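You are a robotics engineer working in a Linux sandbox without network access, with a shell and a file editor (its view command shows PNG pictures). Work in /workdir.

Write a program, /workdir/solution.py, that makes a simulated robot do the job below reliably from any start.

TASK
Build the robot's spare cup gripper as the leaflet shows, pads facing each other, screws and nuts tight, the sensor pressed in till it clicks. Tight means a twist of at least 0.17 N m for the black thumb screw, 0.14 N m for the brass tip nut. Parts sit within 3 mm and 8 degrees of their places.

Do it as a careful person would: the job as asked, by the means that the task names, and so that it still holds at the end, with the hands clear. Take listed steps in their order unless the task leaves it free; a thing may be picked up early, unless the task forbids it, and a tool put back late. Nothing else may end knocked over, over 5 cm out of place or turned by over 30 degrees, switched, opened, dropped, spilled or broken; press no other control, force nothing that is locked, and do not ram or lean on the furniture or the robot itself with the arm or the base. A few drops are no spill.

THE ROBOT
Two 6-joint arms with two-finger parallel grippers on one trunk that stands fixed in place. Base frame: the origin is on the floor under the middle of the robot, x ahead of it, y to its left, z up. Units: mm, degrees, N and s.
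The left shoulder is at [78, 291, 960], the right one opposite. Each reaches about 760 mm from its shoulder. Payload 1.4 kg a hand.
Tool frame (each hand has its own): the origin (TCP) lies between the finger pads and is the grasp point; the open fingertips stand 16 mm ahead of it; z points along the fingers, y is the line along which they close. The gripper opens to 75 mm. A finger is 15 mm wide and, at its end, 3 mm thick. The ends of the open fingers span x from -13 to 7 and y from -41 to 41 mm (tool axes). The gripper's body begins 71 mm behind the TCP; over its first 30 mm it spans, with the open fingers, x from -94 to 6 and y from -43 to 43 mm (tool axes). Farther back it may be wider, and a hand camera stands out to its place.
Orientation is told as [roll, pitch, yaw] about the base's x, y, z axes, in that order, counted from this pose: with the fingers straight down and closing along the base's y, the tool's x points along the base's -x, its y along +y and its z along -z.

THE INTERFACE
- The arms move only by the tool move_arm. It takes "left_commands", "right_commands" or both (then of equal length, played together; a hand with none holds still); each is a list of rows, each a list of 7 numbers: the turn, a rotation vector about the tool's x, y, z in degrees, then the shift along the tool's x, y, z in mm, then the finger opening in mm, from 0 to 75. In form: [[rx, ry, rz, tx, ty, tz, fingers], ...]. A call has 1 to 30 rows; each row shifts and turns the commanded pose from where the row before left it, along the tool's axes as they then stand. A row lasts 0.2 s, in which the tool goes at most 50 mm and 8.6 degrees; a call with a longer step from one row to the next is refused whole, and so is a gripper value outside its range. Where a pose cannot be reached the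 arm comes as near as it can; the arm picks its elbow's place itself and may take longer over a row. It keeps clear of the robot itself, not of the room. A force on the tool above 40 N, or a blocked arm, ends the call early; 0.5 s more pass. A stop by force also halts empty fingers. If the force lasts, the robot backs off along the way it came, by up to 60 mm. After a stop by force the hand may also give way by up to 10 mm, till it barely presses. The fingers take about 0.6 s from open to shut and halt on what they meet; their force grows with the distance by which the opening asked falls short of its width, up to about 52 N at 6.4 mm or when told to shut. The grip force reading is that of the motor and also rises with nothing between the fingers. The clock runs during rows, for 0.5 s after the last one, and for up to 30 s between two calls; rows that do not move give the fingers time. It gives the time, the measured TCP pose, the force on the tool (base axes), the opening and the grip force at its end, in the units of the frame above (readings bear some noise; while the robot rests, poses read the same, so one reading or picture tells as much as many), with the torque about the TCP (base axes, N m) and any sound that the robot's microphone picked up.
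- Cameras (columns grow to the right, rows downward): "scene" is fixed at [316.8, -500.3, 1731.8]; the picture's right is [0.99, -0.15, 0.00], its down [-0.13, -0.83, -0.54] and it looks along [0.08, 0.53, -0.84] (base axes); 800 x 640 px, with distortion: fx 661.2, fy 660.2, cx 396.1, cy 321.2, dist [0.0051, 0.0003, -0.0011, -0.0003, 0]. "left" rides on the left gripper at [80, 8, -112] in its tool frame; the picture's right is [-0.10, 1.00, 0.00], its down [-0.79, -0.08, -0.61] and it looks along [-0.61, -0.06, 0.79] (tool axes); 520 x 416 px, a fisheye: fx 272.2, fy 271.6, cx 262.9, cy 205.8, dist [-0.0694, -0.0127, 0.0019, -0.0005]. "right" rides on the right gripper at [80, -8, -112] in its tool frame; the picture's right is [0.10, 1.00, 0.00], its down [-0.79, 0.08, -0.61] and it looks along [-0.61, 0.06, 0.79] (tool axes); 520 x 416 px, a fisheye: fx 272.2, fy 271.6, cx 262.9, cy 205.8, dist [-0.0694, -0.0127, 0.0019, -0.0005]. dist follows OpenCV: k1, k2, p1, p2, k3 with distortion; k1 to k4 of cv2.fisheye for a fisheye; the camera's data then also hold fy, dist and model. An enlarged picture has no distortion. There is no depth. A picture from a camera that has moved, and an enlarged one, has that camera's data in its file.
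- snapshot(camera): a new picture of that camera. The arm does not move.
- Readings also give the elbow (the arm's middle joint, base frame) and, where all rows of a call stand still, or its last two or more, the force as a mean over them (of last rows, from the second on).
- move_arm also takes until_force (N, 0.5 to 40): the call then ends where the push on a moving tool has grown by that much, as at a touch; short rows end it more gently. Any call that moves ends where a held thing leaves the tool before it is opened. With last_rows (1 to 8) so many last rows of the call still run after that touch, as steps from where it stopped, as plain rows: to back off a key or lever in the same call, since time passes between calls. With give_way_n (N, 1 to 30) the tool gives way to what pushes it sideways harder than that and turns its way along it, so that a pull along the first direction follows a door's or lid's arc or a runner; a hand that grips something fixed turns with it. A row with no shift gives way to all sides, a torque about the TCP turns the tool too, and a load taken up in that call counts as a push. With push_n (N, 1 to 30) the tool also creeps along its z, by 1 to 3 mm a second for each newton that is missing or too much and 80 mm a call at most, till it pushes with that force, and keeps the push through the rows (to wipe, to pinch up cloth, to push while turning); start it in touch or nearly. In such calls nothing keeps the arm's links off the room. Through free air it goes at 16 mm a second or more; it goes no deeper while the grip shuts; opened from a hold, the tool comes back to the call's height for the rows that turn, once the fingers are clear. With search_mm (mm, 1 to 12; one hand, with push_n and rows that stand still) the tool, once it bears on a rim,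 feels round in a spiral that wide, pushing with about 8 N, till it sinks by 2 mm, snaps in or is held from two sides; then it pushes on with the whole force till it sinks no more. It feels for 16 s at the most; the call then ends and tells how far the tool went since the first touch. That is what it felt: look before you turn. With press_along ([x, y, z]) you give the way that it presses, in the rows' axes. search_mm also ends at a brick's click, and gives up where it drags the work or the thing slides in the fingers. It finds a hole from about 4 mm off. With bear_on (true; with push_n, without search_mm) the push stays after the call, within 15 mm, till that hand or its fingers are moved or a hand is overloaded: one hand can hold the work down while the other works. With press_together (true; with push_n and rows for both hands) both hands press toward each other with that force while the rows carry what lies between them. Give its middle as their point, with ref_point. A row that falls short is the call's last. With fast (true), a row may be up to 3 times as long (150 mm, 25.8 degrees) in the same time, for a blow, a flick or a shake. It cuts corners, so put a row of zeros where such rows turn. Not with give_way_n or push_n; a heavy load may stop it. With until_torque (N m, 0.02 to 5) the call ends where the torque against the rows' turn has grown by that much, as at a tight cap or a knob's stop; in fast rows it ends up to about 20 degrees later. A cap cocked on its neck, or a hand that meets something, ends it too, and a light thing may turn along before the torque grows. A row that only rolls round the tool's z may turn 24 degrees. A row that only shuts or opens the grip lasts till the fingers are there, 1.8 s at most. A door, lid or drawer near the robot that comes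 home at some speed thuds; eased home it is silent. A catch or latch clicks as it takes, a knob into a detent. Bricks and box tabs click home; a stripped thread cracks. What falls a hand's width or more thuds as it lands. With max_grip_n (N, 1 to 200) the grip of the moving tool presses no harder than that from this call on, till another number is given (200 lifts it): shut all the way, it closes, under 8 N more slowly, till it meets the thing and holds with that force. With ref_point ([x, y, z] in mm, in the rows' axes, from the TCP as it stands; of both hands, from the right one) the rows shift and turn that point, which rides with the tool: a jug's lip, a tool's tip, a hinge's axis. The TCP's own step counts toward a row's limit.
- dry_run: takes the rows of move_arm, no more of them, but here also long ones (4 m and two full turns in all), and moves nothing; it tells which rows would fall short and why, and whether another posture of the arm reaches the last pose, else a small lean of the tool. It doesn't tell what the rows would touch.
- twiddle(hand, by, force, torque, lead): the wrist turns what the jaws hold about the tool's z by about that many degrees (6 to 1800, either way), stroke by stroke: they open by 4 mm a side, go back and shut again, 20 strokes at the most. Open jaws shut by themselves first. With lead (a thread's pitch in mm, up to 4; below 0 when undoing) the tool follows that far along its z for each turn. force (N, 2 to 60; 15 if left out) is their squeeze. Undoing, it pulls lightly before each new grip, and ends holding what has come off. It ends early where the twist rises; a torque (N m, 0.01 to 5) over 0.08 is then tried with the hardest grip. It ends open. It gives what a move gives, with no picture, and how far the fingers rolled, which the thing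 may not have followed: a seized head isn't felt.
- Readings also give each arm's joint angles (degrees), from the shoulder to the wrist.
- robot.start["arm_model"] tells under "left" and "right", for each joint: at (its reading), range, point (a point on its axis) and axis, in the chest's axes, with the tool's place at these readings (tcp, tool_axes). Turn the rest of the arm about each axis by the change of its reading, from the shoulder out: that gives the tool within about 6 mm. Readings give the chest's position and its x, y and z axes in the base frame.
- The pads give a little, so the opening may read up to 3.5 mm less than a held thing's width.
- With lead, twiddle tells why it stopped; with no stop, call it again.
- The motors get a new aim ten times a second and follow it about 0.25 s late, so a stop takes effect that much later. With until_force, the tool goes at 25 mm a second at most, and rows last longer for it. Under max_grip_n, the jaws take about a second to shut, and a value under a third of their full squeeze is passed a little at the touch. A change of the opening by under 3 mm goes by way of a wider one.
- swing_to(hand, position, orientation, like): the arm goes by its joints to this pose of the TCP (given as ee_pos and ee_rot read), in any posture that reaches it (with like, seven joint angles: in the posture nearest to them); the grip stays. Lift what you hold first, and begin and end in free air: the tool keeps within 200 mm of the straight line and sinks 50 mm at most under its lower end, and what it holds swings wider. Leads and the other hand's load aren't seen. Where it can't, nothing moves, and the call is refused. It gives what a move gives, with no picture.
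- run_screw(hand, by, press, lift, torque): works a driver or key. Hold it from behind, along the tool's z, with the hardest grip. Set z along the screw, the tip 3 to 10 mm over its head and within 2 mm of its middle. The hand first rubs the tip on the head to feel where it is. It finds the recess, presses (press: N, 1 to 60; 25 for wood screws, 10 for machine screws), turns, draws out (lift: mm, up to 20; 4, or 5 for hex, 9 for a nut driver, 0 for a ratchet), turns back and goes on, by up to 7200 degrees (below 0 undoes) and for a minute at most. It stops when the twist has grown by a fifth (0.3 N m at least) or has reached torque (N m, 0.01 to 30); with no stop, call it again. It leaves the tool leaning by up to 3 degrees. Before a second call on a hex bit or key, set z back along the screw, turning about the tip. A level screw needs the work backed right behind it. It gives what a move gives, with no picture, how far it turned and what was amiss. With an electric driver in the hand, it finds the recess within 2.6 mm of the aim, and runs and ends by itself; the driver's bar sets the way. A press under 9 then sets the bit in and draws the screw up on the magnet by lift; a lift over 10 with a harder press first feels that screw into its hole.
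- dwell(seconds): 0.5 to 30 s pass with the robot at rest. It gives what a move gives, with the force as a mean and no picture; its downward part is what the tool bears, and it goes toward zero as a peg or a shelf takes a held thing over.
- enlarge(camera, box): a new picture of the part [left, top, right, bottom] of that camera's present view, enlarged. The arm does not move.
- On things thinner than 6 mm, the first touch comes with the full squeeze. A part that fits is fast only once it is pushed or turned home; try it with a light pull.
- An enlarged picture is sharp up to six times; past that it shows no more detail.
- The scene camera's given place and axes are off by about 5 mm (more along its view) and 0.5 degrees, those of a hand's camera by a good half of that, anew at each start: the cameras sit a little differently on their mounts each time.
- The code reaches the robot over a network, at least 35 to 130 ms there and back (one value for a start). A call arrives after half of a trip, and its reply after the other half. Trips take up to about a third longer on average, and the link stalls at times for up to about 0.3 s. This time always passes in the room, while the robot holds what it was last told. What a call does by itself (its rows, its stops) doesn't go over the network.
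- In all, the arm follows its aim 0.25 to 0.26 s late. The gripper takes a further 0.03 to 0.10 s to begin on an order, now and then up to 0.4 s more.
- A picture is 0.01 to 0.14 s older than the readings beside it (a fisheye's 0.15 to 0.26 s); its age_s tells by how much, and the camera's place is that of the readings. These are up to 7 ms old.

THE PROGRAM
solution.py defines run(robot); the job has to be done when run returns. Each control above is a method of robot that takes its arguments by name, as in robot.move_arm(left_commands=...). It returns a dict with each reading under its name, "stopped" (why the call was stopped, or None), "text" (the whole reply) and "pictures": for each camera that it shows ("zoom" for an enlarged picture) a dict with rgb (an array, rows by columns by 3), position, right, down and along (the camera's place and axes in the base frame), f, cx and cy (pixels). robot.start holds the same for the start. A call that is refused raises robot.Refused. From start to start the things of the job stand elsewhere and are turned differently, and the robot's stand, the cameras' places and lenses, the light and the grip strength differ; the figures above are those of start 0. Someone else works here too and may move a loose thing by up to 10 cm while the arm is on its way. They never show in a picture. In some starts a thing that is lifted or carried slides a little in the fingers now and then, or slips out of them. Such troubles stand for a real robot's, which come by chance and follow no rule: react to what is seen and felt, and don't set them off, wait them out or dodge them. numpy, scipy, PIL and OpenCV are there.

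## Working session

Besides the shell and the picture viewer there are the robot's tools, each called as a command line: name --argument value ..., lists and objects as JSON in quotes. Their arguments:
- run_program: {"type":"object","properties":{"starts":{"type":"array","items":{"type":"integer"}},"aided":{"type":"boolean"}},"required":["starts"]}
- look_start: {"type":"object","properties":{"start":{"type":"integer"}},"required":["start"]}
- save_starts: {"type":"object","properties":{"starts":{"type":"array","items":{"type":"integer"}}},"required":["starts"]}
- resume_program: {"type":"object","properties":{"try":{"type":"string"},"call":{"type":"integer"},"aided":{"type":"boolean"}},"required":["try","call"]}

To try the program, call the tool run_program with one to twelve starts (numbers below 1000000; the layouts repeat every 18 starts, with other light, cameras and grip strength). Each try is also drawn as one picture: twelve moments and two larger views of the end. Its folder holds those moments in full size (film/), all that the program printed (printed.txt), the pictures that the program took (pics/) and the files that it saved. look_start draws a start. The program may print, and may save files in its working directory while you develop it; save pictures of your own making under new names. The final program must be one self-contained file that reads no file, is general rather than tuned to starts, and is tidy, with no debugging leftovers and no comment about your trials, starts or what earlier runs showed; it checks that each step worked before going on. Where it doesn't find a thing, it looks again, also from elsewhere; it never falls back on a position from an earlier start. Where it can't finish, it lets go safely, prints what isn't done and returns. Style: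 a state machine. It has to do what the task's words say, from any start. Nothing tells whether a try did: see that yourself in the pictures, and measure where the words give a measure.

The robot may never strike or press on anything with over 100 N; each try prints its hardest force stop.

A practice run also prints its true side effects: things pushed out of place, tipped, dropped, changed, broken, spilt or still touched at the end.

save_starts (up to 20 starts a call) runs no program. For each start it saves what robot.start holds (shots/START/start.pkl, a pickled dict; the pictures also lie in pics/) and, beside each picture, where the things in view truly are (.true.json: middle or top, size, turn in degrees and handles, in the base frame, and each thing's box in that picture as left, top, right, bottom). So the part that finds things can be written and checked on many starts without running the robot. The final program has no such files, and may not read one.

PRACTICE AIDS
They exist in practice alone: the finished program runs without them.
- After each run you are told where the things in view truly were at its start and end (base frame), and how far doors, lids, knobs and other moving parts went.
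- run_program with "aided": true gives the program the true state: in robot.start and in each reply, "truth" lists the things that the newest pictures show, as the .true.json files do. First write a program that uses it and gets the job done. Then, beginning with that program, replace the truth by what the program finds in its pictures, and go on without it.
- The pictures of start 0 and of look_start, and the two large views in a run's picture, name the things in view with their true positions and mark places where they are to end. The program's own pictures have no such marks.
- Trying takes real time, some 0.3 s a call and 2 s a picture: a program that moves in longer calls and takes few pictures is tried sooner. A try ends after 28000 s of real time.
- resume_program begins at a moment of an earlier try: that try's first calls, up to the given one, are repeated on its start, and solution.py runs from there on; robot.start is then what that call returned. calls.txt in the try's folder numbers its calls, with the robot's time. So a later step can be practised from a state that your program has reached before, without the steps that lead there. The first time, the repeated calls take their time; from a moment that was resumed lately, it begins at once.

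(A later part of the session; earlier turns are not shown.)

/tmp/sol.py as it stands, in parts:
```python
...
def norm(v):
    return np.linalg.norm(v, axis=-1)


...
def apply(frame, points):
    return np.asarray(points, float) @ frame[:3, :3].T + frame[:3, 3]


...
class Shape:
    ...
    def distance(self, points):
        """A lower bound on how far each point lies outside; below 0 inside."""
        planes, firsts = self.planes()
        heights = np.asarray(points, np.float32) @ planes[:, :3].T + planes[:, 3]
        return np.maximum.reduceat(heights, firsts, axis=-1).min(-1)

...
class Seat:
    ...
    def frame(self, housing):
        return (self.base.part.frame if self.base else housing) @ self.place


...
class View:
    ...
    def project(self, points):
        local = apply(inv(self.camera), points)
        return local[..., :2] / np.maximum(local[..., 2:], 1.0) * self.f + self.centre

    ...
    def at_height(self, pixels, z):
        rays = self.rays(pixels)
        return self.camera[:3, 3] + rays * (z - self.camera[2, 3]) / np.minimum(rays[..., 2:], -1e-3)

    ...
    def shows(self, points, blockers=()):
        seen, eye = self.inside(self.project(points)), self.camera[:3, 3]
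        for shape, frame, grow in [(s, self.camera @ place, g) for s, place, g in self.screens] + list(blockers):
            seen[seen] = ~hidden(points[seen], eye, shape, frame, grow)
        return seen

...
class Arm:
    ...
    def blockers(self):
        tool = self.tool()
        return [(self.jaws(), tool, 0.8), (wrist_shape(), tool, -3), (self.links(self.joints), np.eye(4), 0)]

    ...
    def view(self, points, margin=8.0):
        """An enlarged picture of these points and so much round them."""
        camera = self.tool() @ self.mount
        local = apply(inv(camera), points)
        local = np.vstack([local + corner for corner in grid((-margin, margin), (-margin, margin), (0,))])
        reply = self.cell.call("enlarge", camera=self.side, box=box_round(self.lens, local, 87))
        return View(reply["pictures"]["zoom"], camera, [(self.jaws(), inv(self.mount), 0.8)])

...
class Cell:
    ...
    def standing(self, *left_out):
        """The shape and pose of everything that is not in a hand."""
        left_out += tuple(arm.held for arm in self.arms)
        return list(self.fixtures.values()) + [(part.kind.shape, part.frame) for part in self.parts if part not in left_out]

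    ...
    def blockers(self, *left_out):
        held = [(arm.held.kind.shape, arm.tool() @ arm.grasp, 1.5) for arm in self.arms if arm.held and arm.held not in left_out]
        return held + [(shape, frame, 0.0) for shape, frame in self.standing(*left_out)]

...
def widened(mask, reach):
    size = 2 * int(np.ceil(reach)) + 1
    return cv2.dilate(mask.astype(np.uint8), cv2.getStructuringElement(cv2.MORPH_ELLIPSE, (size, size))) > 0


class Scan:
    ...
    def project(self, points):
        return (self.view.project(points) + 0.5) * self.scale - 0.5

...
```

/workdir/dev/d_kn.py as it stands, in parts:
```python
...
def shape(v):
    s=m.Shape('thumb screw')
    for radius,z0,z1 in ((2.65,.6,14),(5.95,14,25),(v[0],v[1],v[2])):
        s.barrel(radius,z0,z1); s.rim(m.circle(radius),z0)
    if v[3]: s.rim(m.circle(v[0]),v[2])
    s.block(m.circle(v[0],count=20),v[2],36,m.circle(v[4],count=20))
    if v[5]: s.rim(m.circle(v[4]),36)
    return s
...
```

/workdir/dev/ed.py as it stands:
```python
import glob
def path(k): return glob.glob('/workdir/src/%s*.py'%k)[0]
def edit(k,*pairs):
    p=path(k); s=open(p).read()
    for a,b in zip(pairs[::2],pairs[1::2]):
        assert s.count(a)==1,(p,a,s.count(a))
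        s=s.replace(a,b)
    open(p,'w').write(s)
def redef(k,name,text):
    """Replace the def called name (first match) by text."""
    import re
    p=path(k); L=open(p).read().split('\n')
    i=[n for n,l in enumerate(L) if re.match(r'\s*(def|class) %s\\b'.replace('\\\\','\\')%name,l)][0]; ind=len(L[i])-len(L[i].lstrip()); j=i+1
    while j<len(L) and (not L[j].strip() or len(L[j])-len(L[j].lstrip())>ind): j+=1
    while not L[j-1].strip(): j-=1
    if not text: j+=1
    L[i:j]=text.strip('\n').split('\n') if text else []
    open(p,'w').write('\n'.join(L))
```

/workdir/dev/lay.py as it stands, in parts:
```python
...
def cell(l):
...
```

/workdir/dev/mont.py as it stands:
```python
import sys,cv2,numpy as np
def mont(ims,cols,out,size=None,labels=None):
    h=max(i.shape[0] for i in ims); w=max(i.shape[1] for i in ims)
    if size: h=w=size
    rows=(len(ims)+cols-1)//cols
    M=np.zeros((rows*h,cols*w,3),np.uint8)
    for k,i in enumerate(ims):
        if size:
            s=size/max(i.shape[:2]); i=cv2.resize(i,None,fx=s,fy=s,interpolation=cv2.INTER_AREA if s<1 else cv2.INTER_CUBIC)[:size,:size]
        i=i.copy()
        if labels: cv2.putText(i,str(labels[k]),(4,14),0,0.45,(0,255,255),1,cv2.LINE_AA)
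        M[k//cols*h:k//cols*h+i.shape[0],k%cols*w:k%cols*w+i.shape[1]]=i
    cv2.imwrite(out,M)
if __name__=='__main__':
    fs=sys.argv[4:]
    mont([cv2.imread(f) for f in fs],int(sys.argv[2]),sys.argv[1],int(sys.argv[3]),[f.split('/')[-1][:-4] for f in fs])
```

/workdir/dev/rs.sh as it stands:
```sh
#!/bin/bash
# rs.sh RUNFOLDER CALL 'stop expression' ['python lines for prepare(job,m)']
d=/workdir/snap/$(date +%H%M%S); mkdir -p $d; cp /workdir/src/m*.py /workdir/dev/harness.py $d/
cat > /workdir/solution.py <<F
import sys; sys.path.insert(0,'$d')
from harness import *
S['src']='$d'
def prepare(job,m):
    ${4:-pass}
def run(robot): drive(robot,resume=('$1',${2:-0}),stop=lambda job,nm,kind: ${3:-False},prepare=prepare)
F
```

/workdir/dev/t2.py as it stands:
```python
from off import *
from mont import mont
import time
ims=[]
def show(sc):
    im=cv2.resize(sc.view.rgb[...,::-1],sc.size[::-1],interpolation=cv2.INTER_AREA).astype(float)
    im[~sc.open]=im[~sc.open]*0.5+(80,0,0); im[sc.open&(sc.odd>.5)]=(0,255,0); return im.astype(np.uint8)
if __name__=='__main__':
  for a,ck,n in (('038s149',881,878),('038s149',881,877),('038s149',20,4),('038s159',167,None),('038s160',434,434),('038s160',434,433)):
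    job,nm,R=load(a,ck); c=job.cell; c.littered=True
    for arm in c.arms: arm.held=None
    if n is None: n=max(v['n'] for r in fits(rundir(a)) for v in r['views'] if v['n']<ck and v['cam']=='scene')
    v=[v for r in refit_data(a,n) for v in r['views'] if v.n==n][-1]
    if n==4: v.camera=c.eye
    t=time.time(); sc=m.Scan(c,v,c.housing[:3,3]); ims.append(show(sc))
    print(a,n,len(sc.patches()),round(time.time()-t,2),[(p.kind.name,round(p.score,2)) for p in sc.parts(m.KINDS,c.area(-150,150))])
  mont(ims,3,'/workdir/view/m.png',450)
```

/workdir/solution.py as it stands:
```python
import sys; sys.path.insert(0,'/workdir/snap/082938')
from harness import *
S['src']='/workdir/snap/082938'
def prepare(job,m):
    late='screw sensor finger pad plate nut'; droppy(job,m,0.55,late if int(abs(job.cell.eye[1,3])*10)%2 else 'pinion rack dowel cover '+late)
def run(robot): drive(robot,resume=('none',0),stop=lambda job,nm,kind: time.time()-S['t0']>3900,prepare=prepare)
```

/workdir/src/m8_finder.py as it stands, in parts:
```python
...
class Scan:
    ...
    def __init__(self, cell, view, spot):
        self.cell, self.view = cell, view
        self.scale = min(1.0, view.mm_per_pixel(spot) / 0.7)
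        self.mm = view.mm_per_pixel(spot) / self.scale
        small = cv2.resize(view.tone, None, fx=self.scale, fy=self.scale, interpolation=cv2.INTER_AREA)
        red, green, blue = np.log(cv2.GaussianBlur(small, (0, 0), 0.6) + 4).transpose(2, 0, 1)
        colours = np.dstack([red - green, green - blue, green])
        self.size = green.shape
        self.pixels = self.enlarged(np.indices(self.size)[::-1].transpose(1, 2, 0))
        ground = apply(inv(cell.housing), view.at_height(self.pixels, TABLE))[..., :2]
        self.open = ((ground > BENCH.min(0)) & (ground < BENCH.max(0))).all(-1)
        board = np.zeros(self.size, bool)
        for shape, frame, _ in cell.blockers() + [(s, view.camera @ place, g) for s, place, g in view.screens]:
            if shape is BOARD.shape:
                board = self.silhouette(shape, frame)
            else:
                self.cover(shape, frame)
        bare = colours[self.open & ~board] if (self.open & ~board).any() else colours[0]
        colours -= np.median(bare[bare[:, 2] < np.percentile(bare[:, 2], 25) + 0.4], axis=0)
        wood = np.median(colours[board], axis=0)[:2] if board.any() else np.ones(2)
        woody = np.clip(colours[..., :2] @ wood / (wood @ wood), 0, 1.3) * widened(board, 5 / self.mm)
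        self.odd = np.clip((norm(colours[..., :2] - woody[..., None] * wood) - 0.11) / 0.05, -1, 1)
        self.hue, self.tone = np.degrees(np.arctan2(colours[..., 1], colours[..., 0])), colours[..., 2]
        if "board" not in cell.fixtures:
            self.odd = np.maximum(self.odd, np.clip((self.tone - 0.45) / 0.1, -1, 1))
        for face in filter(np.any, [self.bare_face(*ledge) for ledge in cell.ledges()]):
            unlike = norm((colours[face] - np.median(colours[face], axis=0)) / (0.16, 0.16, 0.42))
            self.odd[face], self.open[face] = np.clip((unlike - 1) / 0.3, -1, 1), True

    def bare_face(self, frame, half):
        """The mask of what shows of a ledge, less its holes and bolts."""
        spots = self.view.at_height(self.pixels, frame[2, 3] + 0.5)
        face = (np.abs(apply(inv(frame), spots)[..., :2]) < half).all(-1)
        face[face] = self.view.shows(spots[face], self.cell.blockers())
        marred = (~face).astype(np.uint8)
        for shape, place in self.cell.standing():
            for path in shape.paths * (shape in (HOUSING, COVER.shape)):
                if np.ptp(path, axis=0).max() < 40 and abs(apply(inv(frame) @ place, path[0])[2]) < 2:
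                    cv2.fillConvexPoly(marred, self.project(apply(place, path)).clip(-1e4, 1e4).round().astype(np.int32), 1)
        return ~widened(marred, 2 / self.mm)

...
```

View /workdir/view/m.png

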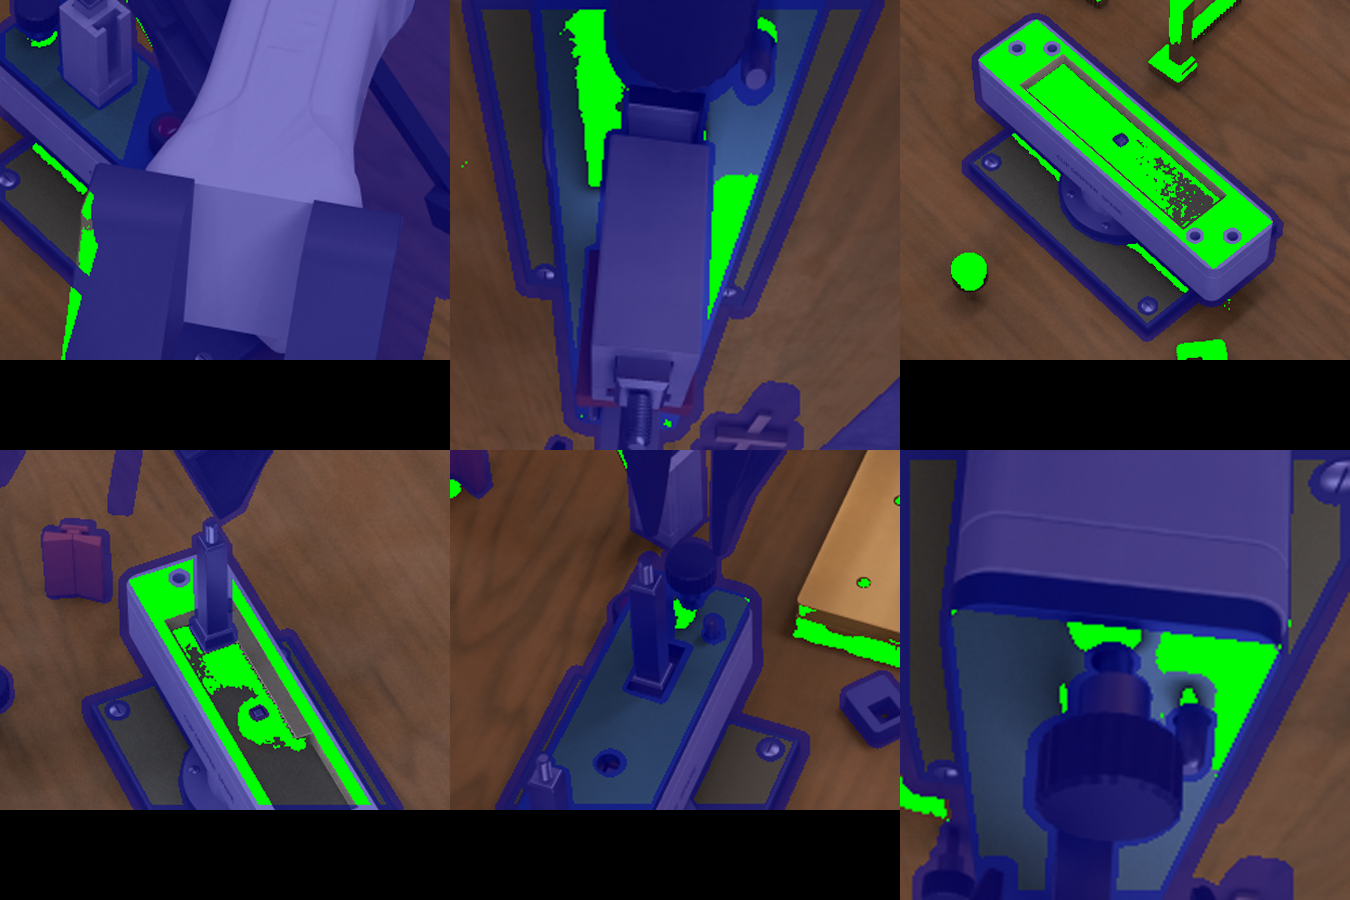

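```bash
cd /workdir/dev; cat > e1.py <<'E'
from ed import *
edit('m8','''            unlike = norm((colours[face] - np.median(colours[face], axis=0)) / (0.16, 0.16, 0.42))
''','''            strays = np.abs(colours[face] - np.median(colours[face], axis=0))
            unlike = norm(strays / np.maximum(5 * np.median(strays, axis=0), (0.16, 0.16, 0.42)))
''','''        face = (np.abs(apply(inv(frame), spots)[..., :2]) < half).all(-1)
''','''        face = (np.abs(apply(inv(frame), spots)[..., :2]) < half).all(-1)
        face[face] = HOUSING.distance(apply(inv(self.cell.housing), spots[face] - UP * 8)) < 0
''')
E
python e1.py; OMP_NUM_THREADS=1 python t2.py; cd ..;  dev/rs.sh none 0 "time.time()-S['t0']>3900" "late='screw sensor finger pad plate nut'; droppy(job,m,0.55,late if int(abs(job.cell.eye[1,3])*10)%2 else 'pinion rack dowel cover '+late)"
```

```text
038s149 878 1 0.32 [('tip plate', np.float64(0.55))]
038s149 877 0 0.3 []
038s149 4 6 0.37 [('jaw rack', np.float64(0.62)), ('thumb screw', np.float64(0.65)), ('tip plate', np.float64(0.87))]
038s159 139 0 0.32 []
038s160 434 1 0.14 []
038s160 433 2 0.18 []
```

View /workdir/view/m.png

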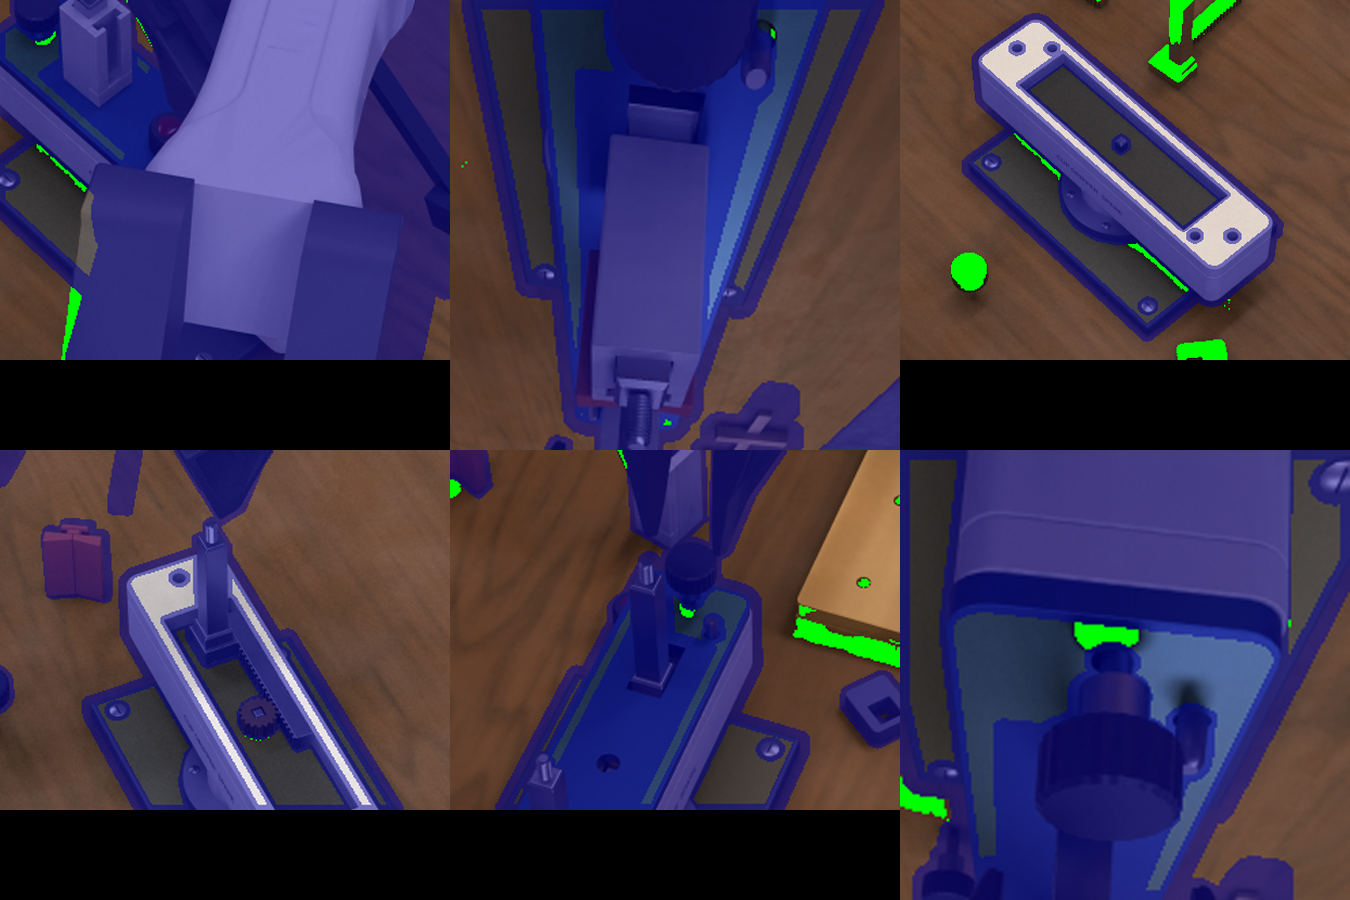

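```bash
cd /workdir/dev; cat > e1.py <<'E'
from ed import *
redef('m8','bare_face','''
    def bare_face(self, frame, half):
        """The mask of what shows of a ledge, less its holes and bolts."""
        bodies = [(shape, place) for shape, place in self.cell.standing() if shape in (HOUSING, COVER.shape)]
        spots = self.view.at_height(self.pixels, frame[2, 3] + 0.5)
        face = (np.abs(apply(inv(frame), spots)[..., :2]) < half).all(-1)
        face[face] = np.any([shape.distance(apply(inv(place), spots[face] - UP * 2)) < 0 for shape, place in bodies], 0)
        face[face] = self.view.shows(spots[face], self.cell.blockers())
        marred = (~face).astype(np.uint8)
        for hole in [apply(place, path) for shape, place in bodies for path in shape.paths if np.ptp(path, axis=0).max() < 40]:
            if abs(hole[0, 2] - frame[2, 3]) < 2:
                cv2.fillConvexPoly(marred, self.project(hole).clip(-1e4, 1e4).round().astype(np.int32), 1)
        return ~widened(marred, 2 / self.mm)
''')
E
python e1.py; OMP_NUM_THREADS=1 python t2.py; cd ..;  dev/rs.sh none 0 "time.time()-S['t0']>3900" "late='screw sensor finger pad plate nut'; droppy(job,m,0.55,late if int(abs(job.cell.eye[1,3])*10)%2 else 'pinion rack dowel cover '+late)"
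```

```text
038s149 878 1 0.38 [('tip plate', np.float64(0.55))]
038s149 877 0 0.39 []
038s149 4 6 0.35 [('jaw rack', np.float64(0.62)), ('thumb screw', np.float64(0.65)), ('tip plate', np.float64(0.87))]
038s159 139 0 0.35 []
038s160 434 2 0.23 []
038s160 433 2 0.28 []
```

run_program --starts '[162,163,166,167,168,169,170,172,173,175,176,179]' --aided true

```text
start 162: the program ran to its end; ended at 1908 s after 1275 calls; force stops 0; side effects: none; picture: runs/039_start162/film.png
truly, at the start (base frame, mm): brass pinion middle [582.0, 383.0, 745.0], turned 159.0 degrees; blue cover middle [380.0, 412.0, 755.0], turned -108.0 degrees; jaw rack middle [506.0, 322.0, 786.0], turned -5.0 degrees; steel dowel middle [345.0, -47.0, 759.0], turned -90.0 degrees; white finger middle [602.0, -27.0, 768.0], turned -149.0 degrees; orange pad middle [590.0, -313.0, 762.0], turned 102.0 degrees; grey tip plate middle [343.0, 100.0, 744.0], turned -174.0 degrees; jaw rack middle [589.0, 526.0, 786.0], turned 101.0 degrees; steel dowel middle [344.0, -97.0, 759.0], turned -90.0 degrees; white finger middle [579.0, -192.0, 768.0], turned -102.0 degrees; orange pad middle [515.0, -313.0, 762.0], turned 151.0 degrees; grey tip plate middle [387.0, 27.0, 744.0], turned -143.0 degrees; cup sensor middle [587.0, 118.0, 750.0], turned -161.0 degrees; black thumb screw middle [589.0, 227.0, 758.0], turned 81.0 degrees; brass tip nut middle [573.0, -100.0, 747.0], turned -66.0 degrees; black thumb screw middle [472.0, -29.0, 758.0], turned 167.0 degrees
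truly, at the end (base frame, mm): blue cover middle [480.0, 150.0, 813.0], turned 90.0 degrees; jaw rack middle [475.0, 128.0, 846.0], turned -90.0 degrees; steel dowel middle [497.0, 236.0, 813.0], turned 6.0 degrees; white finger middle [479.0, 96.0, 846.0], turned -89.0 degrees; orange pad middle [479.0, 189.0, 850.0], turned 88.0 degrees; grey tip plate middle [480.0, 203.0, 878.0], turned 88.0 degrees; jaw rack middle [485.0, 172.0, 846.0], turned 89.0 degrees; steel dowel middle [463.0, 64.0, 813.0], turned 83.0 degrees; white finger middle [480.0, 204.0, 846.0], turned 88.0 degrees; orange pad middle [479.0, 110.0, 850.0], turned -89.0 degrees; grey tip plate middle [480.0, 98.0, 878.0], turned -91.0 degrees; cup sensor middle [480.0, 150.0, 820.0], turned -101.0 degrees; black thumb screw middle [480.0, 48.0, 820.0], turned 0.0 degrees; brass tip nut middle [480.0, 207.0, 890.0], turned 14.0 degrees; black thumb screw middle [480.0, 252.0, 820.0], turned 99.0 degrees; brass tip nut middle [480.0, 92.0, 890.0], turned 124.0 degrees
seated 17 real 2168 cpu 252

start 163: the program ran to its end; ended at 686 s after 500 calls; force stops 0; side effects: none; picture: runs/039_start163/film.png
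truly, at the start (base frame, mm): brass pinion middle [460.0, 443.0, 745.0], turned 81.0 degrees; blue cover middle [345.0, 411.0, 755.0], turned -93.0 degrees; jaw rack middle [593.0, 238.0, 786.0], turned -165.0 degrees; steel dowel middle [334.0, 27.0, 759.0], turned -90.0 degrees; white finger middle [453.0, 350.0, 768.0], turned 175.0 degrees; orange pad middle [505.0, -134.0, 762.0], turned 155.0 degrees; grey tip plate middle [505.0, 470.0, 744.0], turned -117.0 degrees; jaw rack middle [356.0, 181.0, 786.0], turned -178.0 degrees; steel dowel middle [334.0, -23.0, 759.0], turned -90.0 degrees; white finger middle [558.0, -218.0, 768.0], turned 82.0 degrees; orange pad middle [419.0, -228.0, 762.0], turned 96.0 degrees; grey tip plate middle [558.0, -45.0, 744.0], turned 155.0 degrees; cup sensor middle [462.0, -280.0, 750.0], turned -56.0 degrees; black thumb screw middle [491.0, -75.0, 758.0], turned -46.0 degrees; brass tip nut middle [470.0, 28.0, 747.0], turned 33.0 degrees; black thumb screw middle [355.0, 133.0, 758.0], turned -96.0 degrees
truly, at the end (base frame, mm): brass pinion middle [480.0, 200.0, 805.0], turned 0.0 degrees; blue cover middle [345.0, 411.0, 755.0], turned -93.0 degrees; jaw rack middle [475.0, 178.0, 846.0], turned -90.0 degrees; steel dowel middle [334.0, 27.0, 759.0], turned -90.0 degrees; white finger middle [453.0, 350.0, 768.0], turned 175.0 degrees; orange pad middle [505.0, -134.0, 762.0], turned 155.0 degrees; grey tip plate middle [505.0, 470.0, 744.0], turned -117.0 degrees; jaw rack middle [485.0, 223.0, 846.0], turned 90.0 degrees; steel dowel middle [463.0, 114.0, 813.0], turned -115.0 degrees; white finger middle [558.0, -218.0, 768.0], turned 82.0 degrees; orange pad middle [419.0, -228.0, 762.0], turned 96.0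 degrees; grey tip plate middle [558.0, -45.0, 744.0], turned 155.0 degrees; cup sensor middle [462.0, -280.0, 750.0], turned -56.0 degrees; black thumb screw middle [491.0, -75.0, 758.0], turned -46.0 degrees; brass tip nut middle [470.0, 28.0, 747.0], turned 33.0 degrees; black thumb screw middle [355.0, 133.0, 758.0], turned -96.0 degrees
seated 4 real 1196 cpu 215

start 166: the program ran to its end; ended at 1018 s after 648 calls; force stops 0; side effects: none; picture: runs/039_start166/film.png
truly, at the start (base frame, mm): brass pinion middle [591.0, 427.0, 745.0], turned 164.0 degrees; blue cover middle [457.0, 537.0, 755.0], turned -99.0 degrees; jaw rack middle [593.0, 512.0, 786.0], turned -103.0 degrees; steel dowel middle [380.0, 3.0, 759.0], turned -90.0 degrees; white finger middle [357.0, 289.0, 768.0], turned -136.0 degrees; orange pad middle [396.0, -288.0, 762.0], turned 46.0 degrees; grey tip plate middle [449.0, 344.0, 744.0], turned 113.0 degrees; jaw rack middle [559.0, 321.0, 786.0], turned -42.0 degrees; white finger middle [337.0, 152.0, 768.0], turned 38.0 degrees; orange pad middle [595.0, 53.0, 762.0], turned -14.0 degrees; grey tip plate middle [574.0, -33.0, 744.0], turned -64.0 degrees; cup sensor middle [559.0, -171.0, 750.0], turned -90.0 degrees; black thumb screw middle [400.0, 128.0, 758.0], turned 144.0 degrees; brass tip nut middle [557.0, -303.0, 747.0], turned -154.0 degrees; black thumb screw middle [670.0, -134.0, 758.0], turned -169.0 degrees; brass tip nut middle [346.0, 74.0, 747.0], turned -62.0 degrees
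truly, at the end (base frame, mm): blue cover middle [480.0, 199.0, 813.0], turned 90.0 degrees; jaw rack middle [485.0, 221.0, 846.0], turned 90.0 degrees; steel dowel middle [463.0, 114.0, 813.0], turned -144.0 degrees; white finger middle [357.0, 289.0, 768.0], turned -136.0 degrees; orange pad middle [396.0, -288.0, 762.0], turned 46.0 degrees; grey tip plate middle [449.0, 344.0, 744.0], turned 113.0 degrees; jaw rack middle [475.0, 178.0, 846.0], turned -90.0 degrees; steel dowel middle [497.0, 286.0, 813.0], turned 57.0 degrees; white finger middle [337.0, 152.0, 768.0], turned 38.0 degrees; orange pad middle [595.0, 53.0, 762.0], turned -14.0 degrees; grey tip plate middle [574.0, -33.0, 744.0], turned -64.0 degrees; cup sensor middle [471.0, 204.0, 826.0], turned -54.0 degrees; black thumb screw middle [480.0, 302.0, 820.0], turned 157.0 degrees; brass tip nut middle [557.0, -303.0, 747.0], turned -154.0 degrees; black thumb screw middle [480.0, 98.0, 820.0], turned -164.0 degrees; brass tip nut middle [346.0, 74.0, 747.0], turned -62.0 degrees
seated 8 real 1383 cpu 198

start 167: the program ran to its end; ended at 593 s after 475 calls; force stops 0; side effects: none; picture: runs/039_start167/film.png
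truly, at the start (base frame, mm): brass pinion middle [450.0, 341.0, 745.0], turned 179.0 degrees; blue cover middle [365.0, 403.0, 755.0], turned -91.0 degrees; jaw rack middle [619.0, 160.0, 786.0], turned -174.0 degrees; steel dowel middle [360.0, -90.0, 759.0], turned -90.0 degrees; white finger middle [455.0, -352.0, 768.0], turned 17.0 degrees; orange pad middle [323.0, -397.0, 762.0], turned 121.0 degrees; grey tip plate middle [329.0, 17.0, 744.0], turned -131.0 degrees; jaw rack middle [573.0, 280.0, 786.0], turned 97.0 degrees; steel dowel middle [360.0, -140.0, 759.0], turned -90.0 degrees; white finger middle [611.0, -230.0, 768.0], turned -18.0 degrees; orange pad middle [569.0, -76.0, 762.0], turned 166.0 degrees; grey tip plate middle [431.0, -30.0, 744.0], turned 145.0 degrees; cup sensor middle [560.0, -199.0, 750.0], turned -134.0 degrees; black thumb screw middle [490.0, -156.0, 758.0], turned -19.0 degrees; black thumb screw middle [356.0, 110.0, 758.0], turned 85.0 degrees; brass tip nut middle [378.0, -383.0, 747.0], turned -72.0 degrees
truly, at the end (base frame, mm): brass pinion middle [480.0, 100.0, 805.0], turned -180.0 degrees; blue cover middle [365.0, 403.0, 755.0], turned -91.0 degrees; jaw rack middle [485.0, 121.0, 846.0], turned 90.0 degrees; steel dowel middle [360.0, -90.0, 759.0], turned -90.0 degrees; white finger middle [455.0, -352.0, 768.0], turned 17.0 degrees; orange pad middle [323.0, -397.0, 762.0], turned 121.0 degrees; grey tip plate middle [329.0, 17.0, 744.0], turned -131.0 degrees; jaw rack middle [354.0, 157.0, 745.0], turned 107.0 degrees; steel dowel middle [360.0, -140.0, 759.0], turned -90.0 degrees; white finger middle [611.0, -230.0, 768.0], turned -18.0 degrees; orange pad middle [569.0, -76.0, 762.0], turned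 166.0 degrees; grey tip plate middle [431.0, -30.0, 744.0], turned 145.0 degrees; cup sensor middle [560.0, -199.0, 750.0], turned -134.0 degrees; black thumb screw middle [490.0, -156.0, 758.0], turned -19.0 degrees; brass tip nut middle [642.0, -285.0, 747.0], turned 64.0 degrees; black thumb screw middle [356.0, 110.0, 758.0], turned 85.0 degrees
seated 2 real 925 cpu 126

start 168: the program ran to its end; ended at 1362 s after 1055 calls; force stops 0; side effects: none; picture: runs/039_start168/film.png
truly, at the start (base frame, mm): brass pinion middle [381.0, 57.0, 745.0], turned 77.0 degrees; blue cover middle [432.0, 418.0, 755.0], turned -68.0 degrees; jaw rack middle [477.0, 235.0, 786.0], turned 14.0 degrees; steel dowel middle [365.0, -83.0, 759.0], turned -88.0 degrees; white finger middle [563.0, -290.0, 768.0], turned -176.0 degrees; orange pad middle [582.0, -15.0, 762.0], turned -3.0 degrees; grey tip plate middle [598.0, 213.0, 744.0], turned -19.0 degrees; jaw rack middle [318.0, 279.0, 786.0], turned 93.0 degrees; steel dowel middle [367.0, -133.0, 759.0], turned -88.0 degrees; white finger middle [608.0, -205.0, 768.0], turned -45.0 degrees; orange pad middle [353.0, -367.0, 762.0], turned 33.0 degrees; grey tip plate middle [351.0, 11.0, 744.0], turned 50.0 degrees; cup sensor middle [301.0, -131.0, 750.0], turned -98.0 degrees; black thumb screw middle [604.0, 89.0, 758.0], turned -67.0 degrees; brass tip nut middle [501.0, -40.0, 747.0], turned -147.0 degrees; black thumb screw middle [326.0, 145.0, 758.0], turned 19.0 degrees
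truly, at the end (base frame, mm): brass pinion middle [480.0, 100.0, 805.0], turned 0.0 degrees; blue cover middle [432.0, 418.0, 755.0], turned -68.0 degrees; jaw rack middle [475.0, 77.0, 846.0], turned -90.0 degrees; steel dowel middle [497.0, 186.0, 813.0], turned -51.0 degrees; white finger middle [563.0, -290.0, 768.0], turned -176.0 degrees; orange pad middle [582.0, -15.0, 762.0], turned -3.0 degrees; grey tip plate middle [598.0, 213.0, 744.0], turned -19.0 degrees; jaw rack middle [485.0, 122.0, 846.0], turned 90.0 degrees; steel dowel middle [385.0, -122.0, 769.0], turned -87.0 degrees; white finger middle [608.0, -205.0, 768.0], turned -45.0 degrees; orange pad middle [353.0, -367.0, 762.0], turned 33.0 degrees; grey tip plate middle [351.0, 11.0, 744.0], turned 50.0 degrees; cup sensor middle [301.0, -131.0, 750.0], turned -98.0 degrees; black thumb screw middle [604.0, 89.0, 758.0], turned -67.0 degrees; brass tip nut middle [501.0, -40.0, 747.0], turned -147.0 degrees; black thumb screw middle [326.0, 145.0, 758.0], turned 19.0 degrees
seated 4 real 1670 cpu 240

start 169: the program ran to its end; ended at 944 s after 633 calls; force stops 0; side effects: none; picture: runs/039_start169/film.png
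truly, at the start (base frame, mm): brass pinion middle [479.0, 339.0, 745.0], turned -66.0 degrees; blue cover middle [353.0, 314.0, 755.0], turned -84.0 degrees; jaw rack middle [489.0, 198.0, 786.0], turned 82.0 degrees; steel dowel middle [342.0, -182.0, 759.0], turned -93.0 degrees; white finger middle [578.0, -24.0, 768.0], turned -80.0 degrees; orange pad middle [392.0, -500.0, 762.0], turned 104.0 degrees; grey tip plate middle [353.0, 148.0, 744.0], turned -169.0 degrees; jaw rack middle [374.0, 77.0, 786.0], turned 33.0 degrees; steel dowel middle [340.0, -232.0, 759.0], turned -93.0 degrees; white finger middle [589.0, -198.0, 768.0], turned 91.0 degrees; orange pad middle [471.0, -173.0, 762.0], turned -167.0 degrees; grey tip plate middle [517.0, -133.0, 744.0], turned 159.0 degrees; cup sensor middle [472.0, -320.0, 750.0], turned -126.0 degrees; black thumb screw middle [536.0, -274.0, 758.0], turned -19.0 degrees; brass tip nut middle [599.0, -328.0, 747.0], turned 2.0 degrees; black thumb screw middle [598.0, -140.0, 758.0], turned -173.0 degrees
truly, at the end (base frame, mm): brass pinion middle [480.0, 0.0, 805.0], turned -90.0 degrees; blue cover middle [353.0, 314.0, 755.0], turned -84.0 degrees; jaw rack middle [484.0, 21.0, 846.0], turned 91.0 degrees; steel dowel middle [342.0, -182.0, 759.0], turned -93.0 degrees; white finger middle [578.0, -24.0, 768.0], turned -80.0 degrees; orange pad middle [392.0, -500.0, 762.0], turned 104.0 degrees; grey tip plate middle [351.0, 149.0, 744.0], turned -168.0 degrees; jaw rack middle [325.0, 118.0, 754.0], turned 55.0 degrees; steel dowel middle [340.0, -232.0, 759.0], turned -93.0 degrees; white finger middle [589.0, -198.0, 768.0], turned 91.0 degrees; orange pad middle [471.0, -173.0, 762.0], turned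 -167.0 degrees; grey tip plate middle [517.0, -133.0, 744.0], turned 159.0 degrees; cup sensor middle [472.0, -320.0, 750.0], turned -126.0 degrees; black thumb screw middle [536.0, -274.0, 758.0], turned -19.0 degrees; brass tip nut middle [599.0, -328.0, 747.0], turned 2.0 degrees; black thumb screw middle [598.0, -140.0, 758.0], turned -173.0 degrees
seated 2 real 1412 cpu 250

start 170: the program ran to its end; ended at 847 s after 652 calls; force stops 0; side effects: none; picture: runs/039_start170/film.png
truly, at the start (base frame, mm): brass pinion middle [334.0, 235.0, 745.0], turned 113.0 degrees; blue cover middle [362.0, 454.0, 755.0], turned -102.0 degrees; jaw rack middle [473.0, 391.0, 786.0], turned -57.0 degrees; steel dowel middle [360.0, 10.0, 759.0], turned -90.0 degrees; white finger middle [353.0, 190.0, 768.0], turned 12.0 degrees; orange pad middle [338.0, 127.0, 762.0], turned 129.0 degrees; grey tip plate middle [400.0, 281.0, 744.0], turned 63.0 degrees; jaw rack middle [556.0, 528.0, 786.0], turned 77.0 degrees; steel dowel middle [360.0, -40.0, 759.0], turned -90.0 degrees; white finger middle [572.0, 179.0, 768.0], turned -45.0 degrees; orange pad middle [556.0, -133.0, 762.0], turned -34.0 degrees; grey tip plate middle [574.0, 41.0, 744.0], turned -60.0 degrees; cup sensor middle [301.0, -91.0, 750.0], turned -112.0 degrees; black thumb screw middle [592.0, 109.0, 758.0], turned 79.0 degrees; brass tip nut middle [483.0, -4.0, 747.0], turned 153.0 degrees; black thumb screw middle [568.0, -75.0, 758.0], turned 143.0 degrees
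truly, at the end (base frame, mm): brass pinion middle [480.0, 200.0, 805.0], turned 0.0 degrees; blue cover middle [362.0, 454.0, 755.0], turned -102.0 degrees; jaw rack middle [484.0, 223.0, 846.0], turned 90.0 degrees; steel dowel middle [497.0, 286.0, 813.0], turned 30.0 degrees; white finger middle [353.0, 190.0, 768.0], turned 12.0 degrees; orange pad middle [338.0, 127.0, 762.0], turned 129.0 degrees; grey tip plate middle [400.0, 281.0, 744.0], turned 63.0 degrees; jaw rack middle [475.0, 177.0, 846.0], turned -90.0 degrees; steel dowel middle [461.0, 111.0, 813.0], turned -30.0 degrees; white finger middle [572.0, 179.0, 768.0], turned -45.0 degrees; orange pad middle [556.0, -133.0, 762.0], turned -34.0 degrees; grey tip plate middle [574.0, 41.0, 744.0], turned -60.0 degrees; cup sensor middle [301.0, -91.0, 750.0], turned -112.0 degrees; black thumb screw middle [592.0, 109.0, 758.0], turned 79.0 degrees; brass tip nut middle [483.0, -4.0, 747.0], turned 153.0 degrees; black thumb screw middle [568.0, -75.0, 758.0], turned 143.0 degrees
seated 4 real 1142 cpu 159

start 172: the program ran to its end; ended at 2800 s after 2213 calls; force stops 0; side effects: none; picture: runs/039_start172/film.png
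truly, at the start (base frame, mm): brass pinion middle [480.0, 108.0, 745.0], turned 166.0 degrees; blue cover middle [375.0, 10.0, 755.0], turned -93.0 degrees; jaw rack middle [501.0, -15.0, 786.0], turned -99.0 degrees; steel dowel middle [343.0, -381.0, 759.0], turned -81.0 degrees; white finger middle [352.0, -301.0, 768.0], turned -29.0 degrees; orange pad middle [517.0, -682.0, 762.0], turned 24.0 degrees; grey tip plate middle [365.0, -245.0, 744.0], turned -92.0 degrees; jaw rack middle [642.0, 168.0, 786.0], turned -98.0 degrees; steel dowel middle [351.0, -430.0, 759.0], turned -81.0 degrees; white finger middle [411.0, -707.0, 768.0], turned -1.0 degrees; orange pad middle [605.0, -537.0, 762.0], turned -118.0 degrees; grey tip plate middle [586.0, -149.0, 744.0], turned 178.0 degrees; cup sensor middle [590.0, -251.0, 750.0], turned 69.0 degrees; black thumb screw middle [328.0, -180.0, 758.0], turned 103.0 degrees; brass tip nut middle [530.0, -545.0, 747.0], turned -9.0 degrees; black thumb screw middle [515.0, -427.0, 758.0], turned -95.0 degrees
truly, at the end (base frame, mm): blue cover middle [480.0, -200.0, 813.0], turned -90.0 degrees; jaw rack middle [475.0, -222.0, 846.0], turned -90.0 degrees; steel dowel middle [497.0, -114.0, 813.0], turned 78.0 degrees; white finger middle [480.0, -254.0, 846.0], turned -90.0 degrees; orange pad middle [481.0, -163.0, 850.0], turned 89.0 degrees; grey tip plate middle [481.0, -252.0, 879.0], turned -90.0 degrees; jaw rack middle [485.0, -180.0, 846.0], turned 89.0 degrees; steel dowel middle [463.0, -286.0, 813.0], turned -146.0 degrees; white finger middle [480.0, -148.0, 846.0], turned 89.0 degrees; orange pad middle [480.0, -239.0, 850.0], turned -90.0 degrees; grey tip plate middle [480.0, -150.0, 878.0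], turned 89.0 degrees; cup sensor middle [480.0, -200.0, 820.0], turned 73.0 degrees; black thumb screw middle [480.0, -98.0, 820.0], turned 140.0 degrees; brass tip nut middle [480.0, -145.0, 890.0], turned -36.0 degrees; black thumb screw middle [480.0, -302.0, 820.0], turned 151.0 degrees; brass tip nut middle [486.0, -320.0, 747.0], turned 58.0 degrees
seated 16 real 3229 cpu 480

start 173: the program ran to its end; ended at 1418 s after 929 calls; force stops 0; side effects: none; picture: runs/039_start173/film.png
truly, at the start (base frame, mm): brass pinion middle [601.0, 164.0, 745.0], turned -2.0 degrees; blue cover middle [354.0, 245.0, 755.0], turned -89.0 degrees; jaw rack middle [514.0, 238.0, 786.0], turned -108.0 degrees; steel dowel middle [360.0, -190.0, 759.0], turned -90.0 degrees; white finger middle [593.0, -49.0, 768.0], turned 127.0 degrees; orange pad middle [491.0, -362.0, 762.0], turned -40.0 degrees; grey tip plate middle [440.0, 164.0, 744.0], turned -108.0 degrees; jaw rack middle [484.0, 429.0, 786.0], turned -124.0 degrees; white finger middle [566.0, -263.0, 768.0], turned -7.0 degrees; orange pad middle [565.0, -134.0, 762.0], turned 142.0 degrees; grey tip plate middle [370.0, -72.0, 744.0], turned -48.0 degrees; cup sensor middle [580.0, -371.0, 750.0], turned 45.0 degrees; black thumb screw middle [507.0, -145.0, 758.0], turned 30.0 degrees; brass tip nut middle [529.0, -206.0, 747.0], turned -103.0 degrees; black thumb screw middle [319.0, -219.0, 758.0], turned -51.0 degrees; brass tip nut middle [448.0, -455.0, 747.0], turned 90.0 degrees
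truly, at the end (base frame, mm): brass pinion middle [480.0, 0.0, 805.0], turned 0.0 degrees; blue cover middle [480.0, 0.0, 813.0], turned -90.0 degrees; jaw rack middle [485.0, 21.0, 846.0], turned 90.0 degrees; steel dowel middle [463.0, -86.0, 813.0], turned 175.0 degrees; white finger middle [593.0, -49.0, 768.0], turned 127.0 degrees; orange pad middle [491.0, -362.0, 762.0], turned -40.0 degrees; grey tip plate middle [440.0, 164.0, 744.0], turned -108.0 degrees; jaw rack middle [476.0, -23.0, 846.0], turned -90.0 degrees; steel dowel middle [497.0, 86.0, 813.0], turned -90.0 degrees; white finger middle [566.0, -263.0, 768.0], turned -7.0 degrees; orange pad middle [565.0, -134.0, 762.0], turned 142.0 degrees; grey tip plate middle [370.0, -72.0, 744.0], turned -48.0 degrees; cup sensor middle [580.0, -371.0, 750.0], turned 45.0 degrees; black thumb screw middle [541.0, -102.0, 758.0], turned -114.0 degrees; brass tip nut middle [529.0, -207.0, 747.0], turned -104.0 degrees; black thumb screw middle [751.0, -98.0, 752.0], turned -178.0 degrees
seated 6 real 1683 cpu 263

start 175: the program ran to its end; ended at 378 s after 281 calls; force stops 0; side effects: none; picture: runs/039_start175/film.png
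truly, at the start (base frame, mm): brass pinion middle [412.0, 237.0, 745.0], turned -169.0 degrees; blue cover middle [358.0, 389.0, 755.0], turned -84.0 degrees; jaw rack middle [508.0, 238.0, 786.0], turned -15.0 degrees; steel dowel middle [368.0, -111.0, 759.0], turned -91.0 degrees; white finger middle [555.0, -94.0, 768.0], turned 87.0 degrees; orange pad middle [586.0, -173.0, 762.0], turned -73.0 degrees; grey tip plate middle [619.0, 136.0, 744.0], turned 83.0 degrees; jaw rack middle [466.0, 370.0, 786.0], turned -4.0 degrees; steel dowel middle [368.0, -161.0, 759.0], turned -91.0 degrees; white finger middle [585.0, -42.0, 768.0], turned -146.0 degrees; orange pad middle [585.0, -320.0, 762.0], turned -114.0 degrees; grey tip plate middle [326.0, 211.0, 744.0], turned 42.0 degrees; cup sensor middle [307.0, -161.0, 750.0], turned 77.0 degrees; black thumb screw middle [596.0, -259.0, 758.0], turned 11.0 degrees; brass tip nut middle [465.0, -406.0, 747.0], turned 136.0 degrees; black thumb screw middle [351.0, 110.0, 758.0], turned -9.0 degrees
truly, at the end (base frame, mm): brass pinion middle [480.0, 100.0, 805.0], turned 180.0 degrees; blue cover middle [358.0, 389.0, 755.0], turned -84.0 degrees; jaw rack middle [485.0, 123.0, 846.0], turned 90.0 degrees; steel dowel middle [367.0, -120.0, 759.0], turned -178.0 degrees; white finger middle [555.0, -94.0, 768.0], turned 87.0 degrees; orange pad middle [586.0, -173.0, 762.0], turned -73.0 degrees; grey tip plate middle [619.0, 136.0, 744.0], turned 83.0 degrees; jaw rack middle [475.0, 78.0, 846.0], turned -90.0 degrees; steel dowel middle [463.0, 14.0, 813.0], turned -65.0 degrees; white finger middle [585.0, -42.0, 768.0], turned -146.0 degrees; orange pad middle [585.0, -320.0, 762.0], turned -114.0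 degrees; grey tip plate middle [326.0, 211.0, 744.0], turned 42.0 degrees; cup sensor middle [307.0, -161.0, 750.0], turned 77.0 degrees; black thumb screw middle [596.0, -259.0, 758.0], turned 11.0 degrees; brass tip nut middle [465.0, -406.0, 747.0], turned 136.0 degrees; black thumb screw middle [351.0, 110.0, 758.0], turned -9.0 degrees
seated 4 real 690 cpu 124

start 176: the program ran to its end; ended at 728 s after 664 calls; force stops 0; side effects: none; picture: runs/039_start176/film.png
truly, at the start (base frame, mm): brass pinion middle [375.0, 558.0, 745.0], turned 25.0 degrees; blue cover middle [40.0, 576.0, 755.0], turned -51.0 degrees; jaw rack middle [152.0, 675.0, 786.0], turned -91.0 degrees; steel dowel middle [326.0, 227.0, 759.0], turned -41.0 degrees; white finger middle [200.0, 363.0, 768.0], turned 106.0 degrees; orange pad middle [569.0, 255.0, 762.0], turned 23.0 degrees; grey tip plate middle [499.0, 416.0, 744.0], turned 36.0 degrees; jaw rack middle [345.0, 603.0, 786.0], turned 45.0 degrees; steel dowel middle [364.0, 194.0, 759.0], turned -41.0 degrees; white finger middle [495.0, 259.0, 768.0], turned -36.0 degrees; orange pad middle [598.0, 210.0, 762.0], turned -143.0 degrees; grey tip plate middle [263.0, 336.0, 744.0], turned 22.0 degrees; cup sensor middle [559.0, 403.0, 750.0], turned 53.0 degrees; black thumb screw middle [585.0, 320.0, 758.0], turned -54.0 degrees; brass tip nut middle [484.0, 361.0, 747.0], turned -48.0 degrees; black thumb screw middle [651.0, 338.0, 758.0], turned 101.0 degrees
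truly, at the end (base frame, mm): brass pinion middle [301.0, 449.0, 810.0], turned 38.0 degrees; blue cover middle [40.0, 576.0, 755.0], turned -51.0 degrees; jaw rack middle [152.0, 675.0, 786.0], turned -91.0 degrees; steel dowel middle [326.0, 227.0, 759.0], turned -41.0 degrees; white finger middle [200.0, 363.0, 768.0], turned 106.0 degrees; orange pad middle [569.0, 255.0, 762.0], turned 23.0 degrees; grey tip plate middle [499.0, 416.0, 744.0], turned 36.0 degrees; jaw rack middle [345.0, 603.0, 786.0], turned 45.0 degrees; steel dowel middle [364.0, 194.0, 759.0], turned -41.0 degrees; white finger middle [495.0, 259.0, 768.0], turned -36.0 degrees; orange pad middle [598.0, 210.0, 762.0], turned -143.0 degrees; grey tip plate middle [263.0, 336.0, 744.0], turned 22.0 degrees; cup sensor middle [559.0, 403.0, 750.0], turned 53.0 degrees; black thumb screw middle [585.0, 320.0, 758.0], turned -54.0 degrees; brass tip nut middle [484.0, 361.0, 747.0], turned -48.0 degrees; black thumb screw middle [651.0, 338.0, 758.0], turned 101.0 degrees
seated 0 real 1375 cpu 240

start 179: the simulator could not run this start; take another
```

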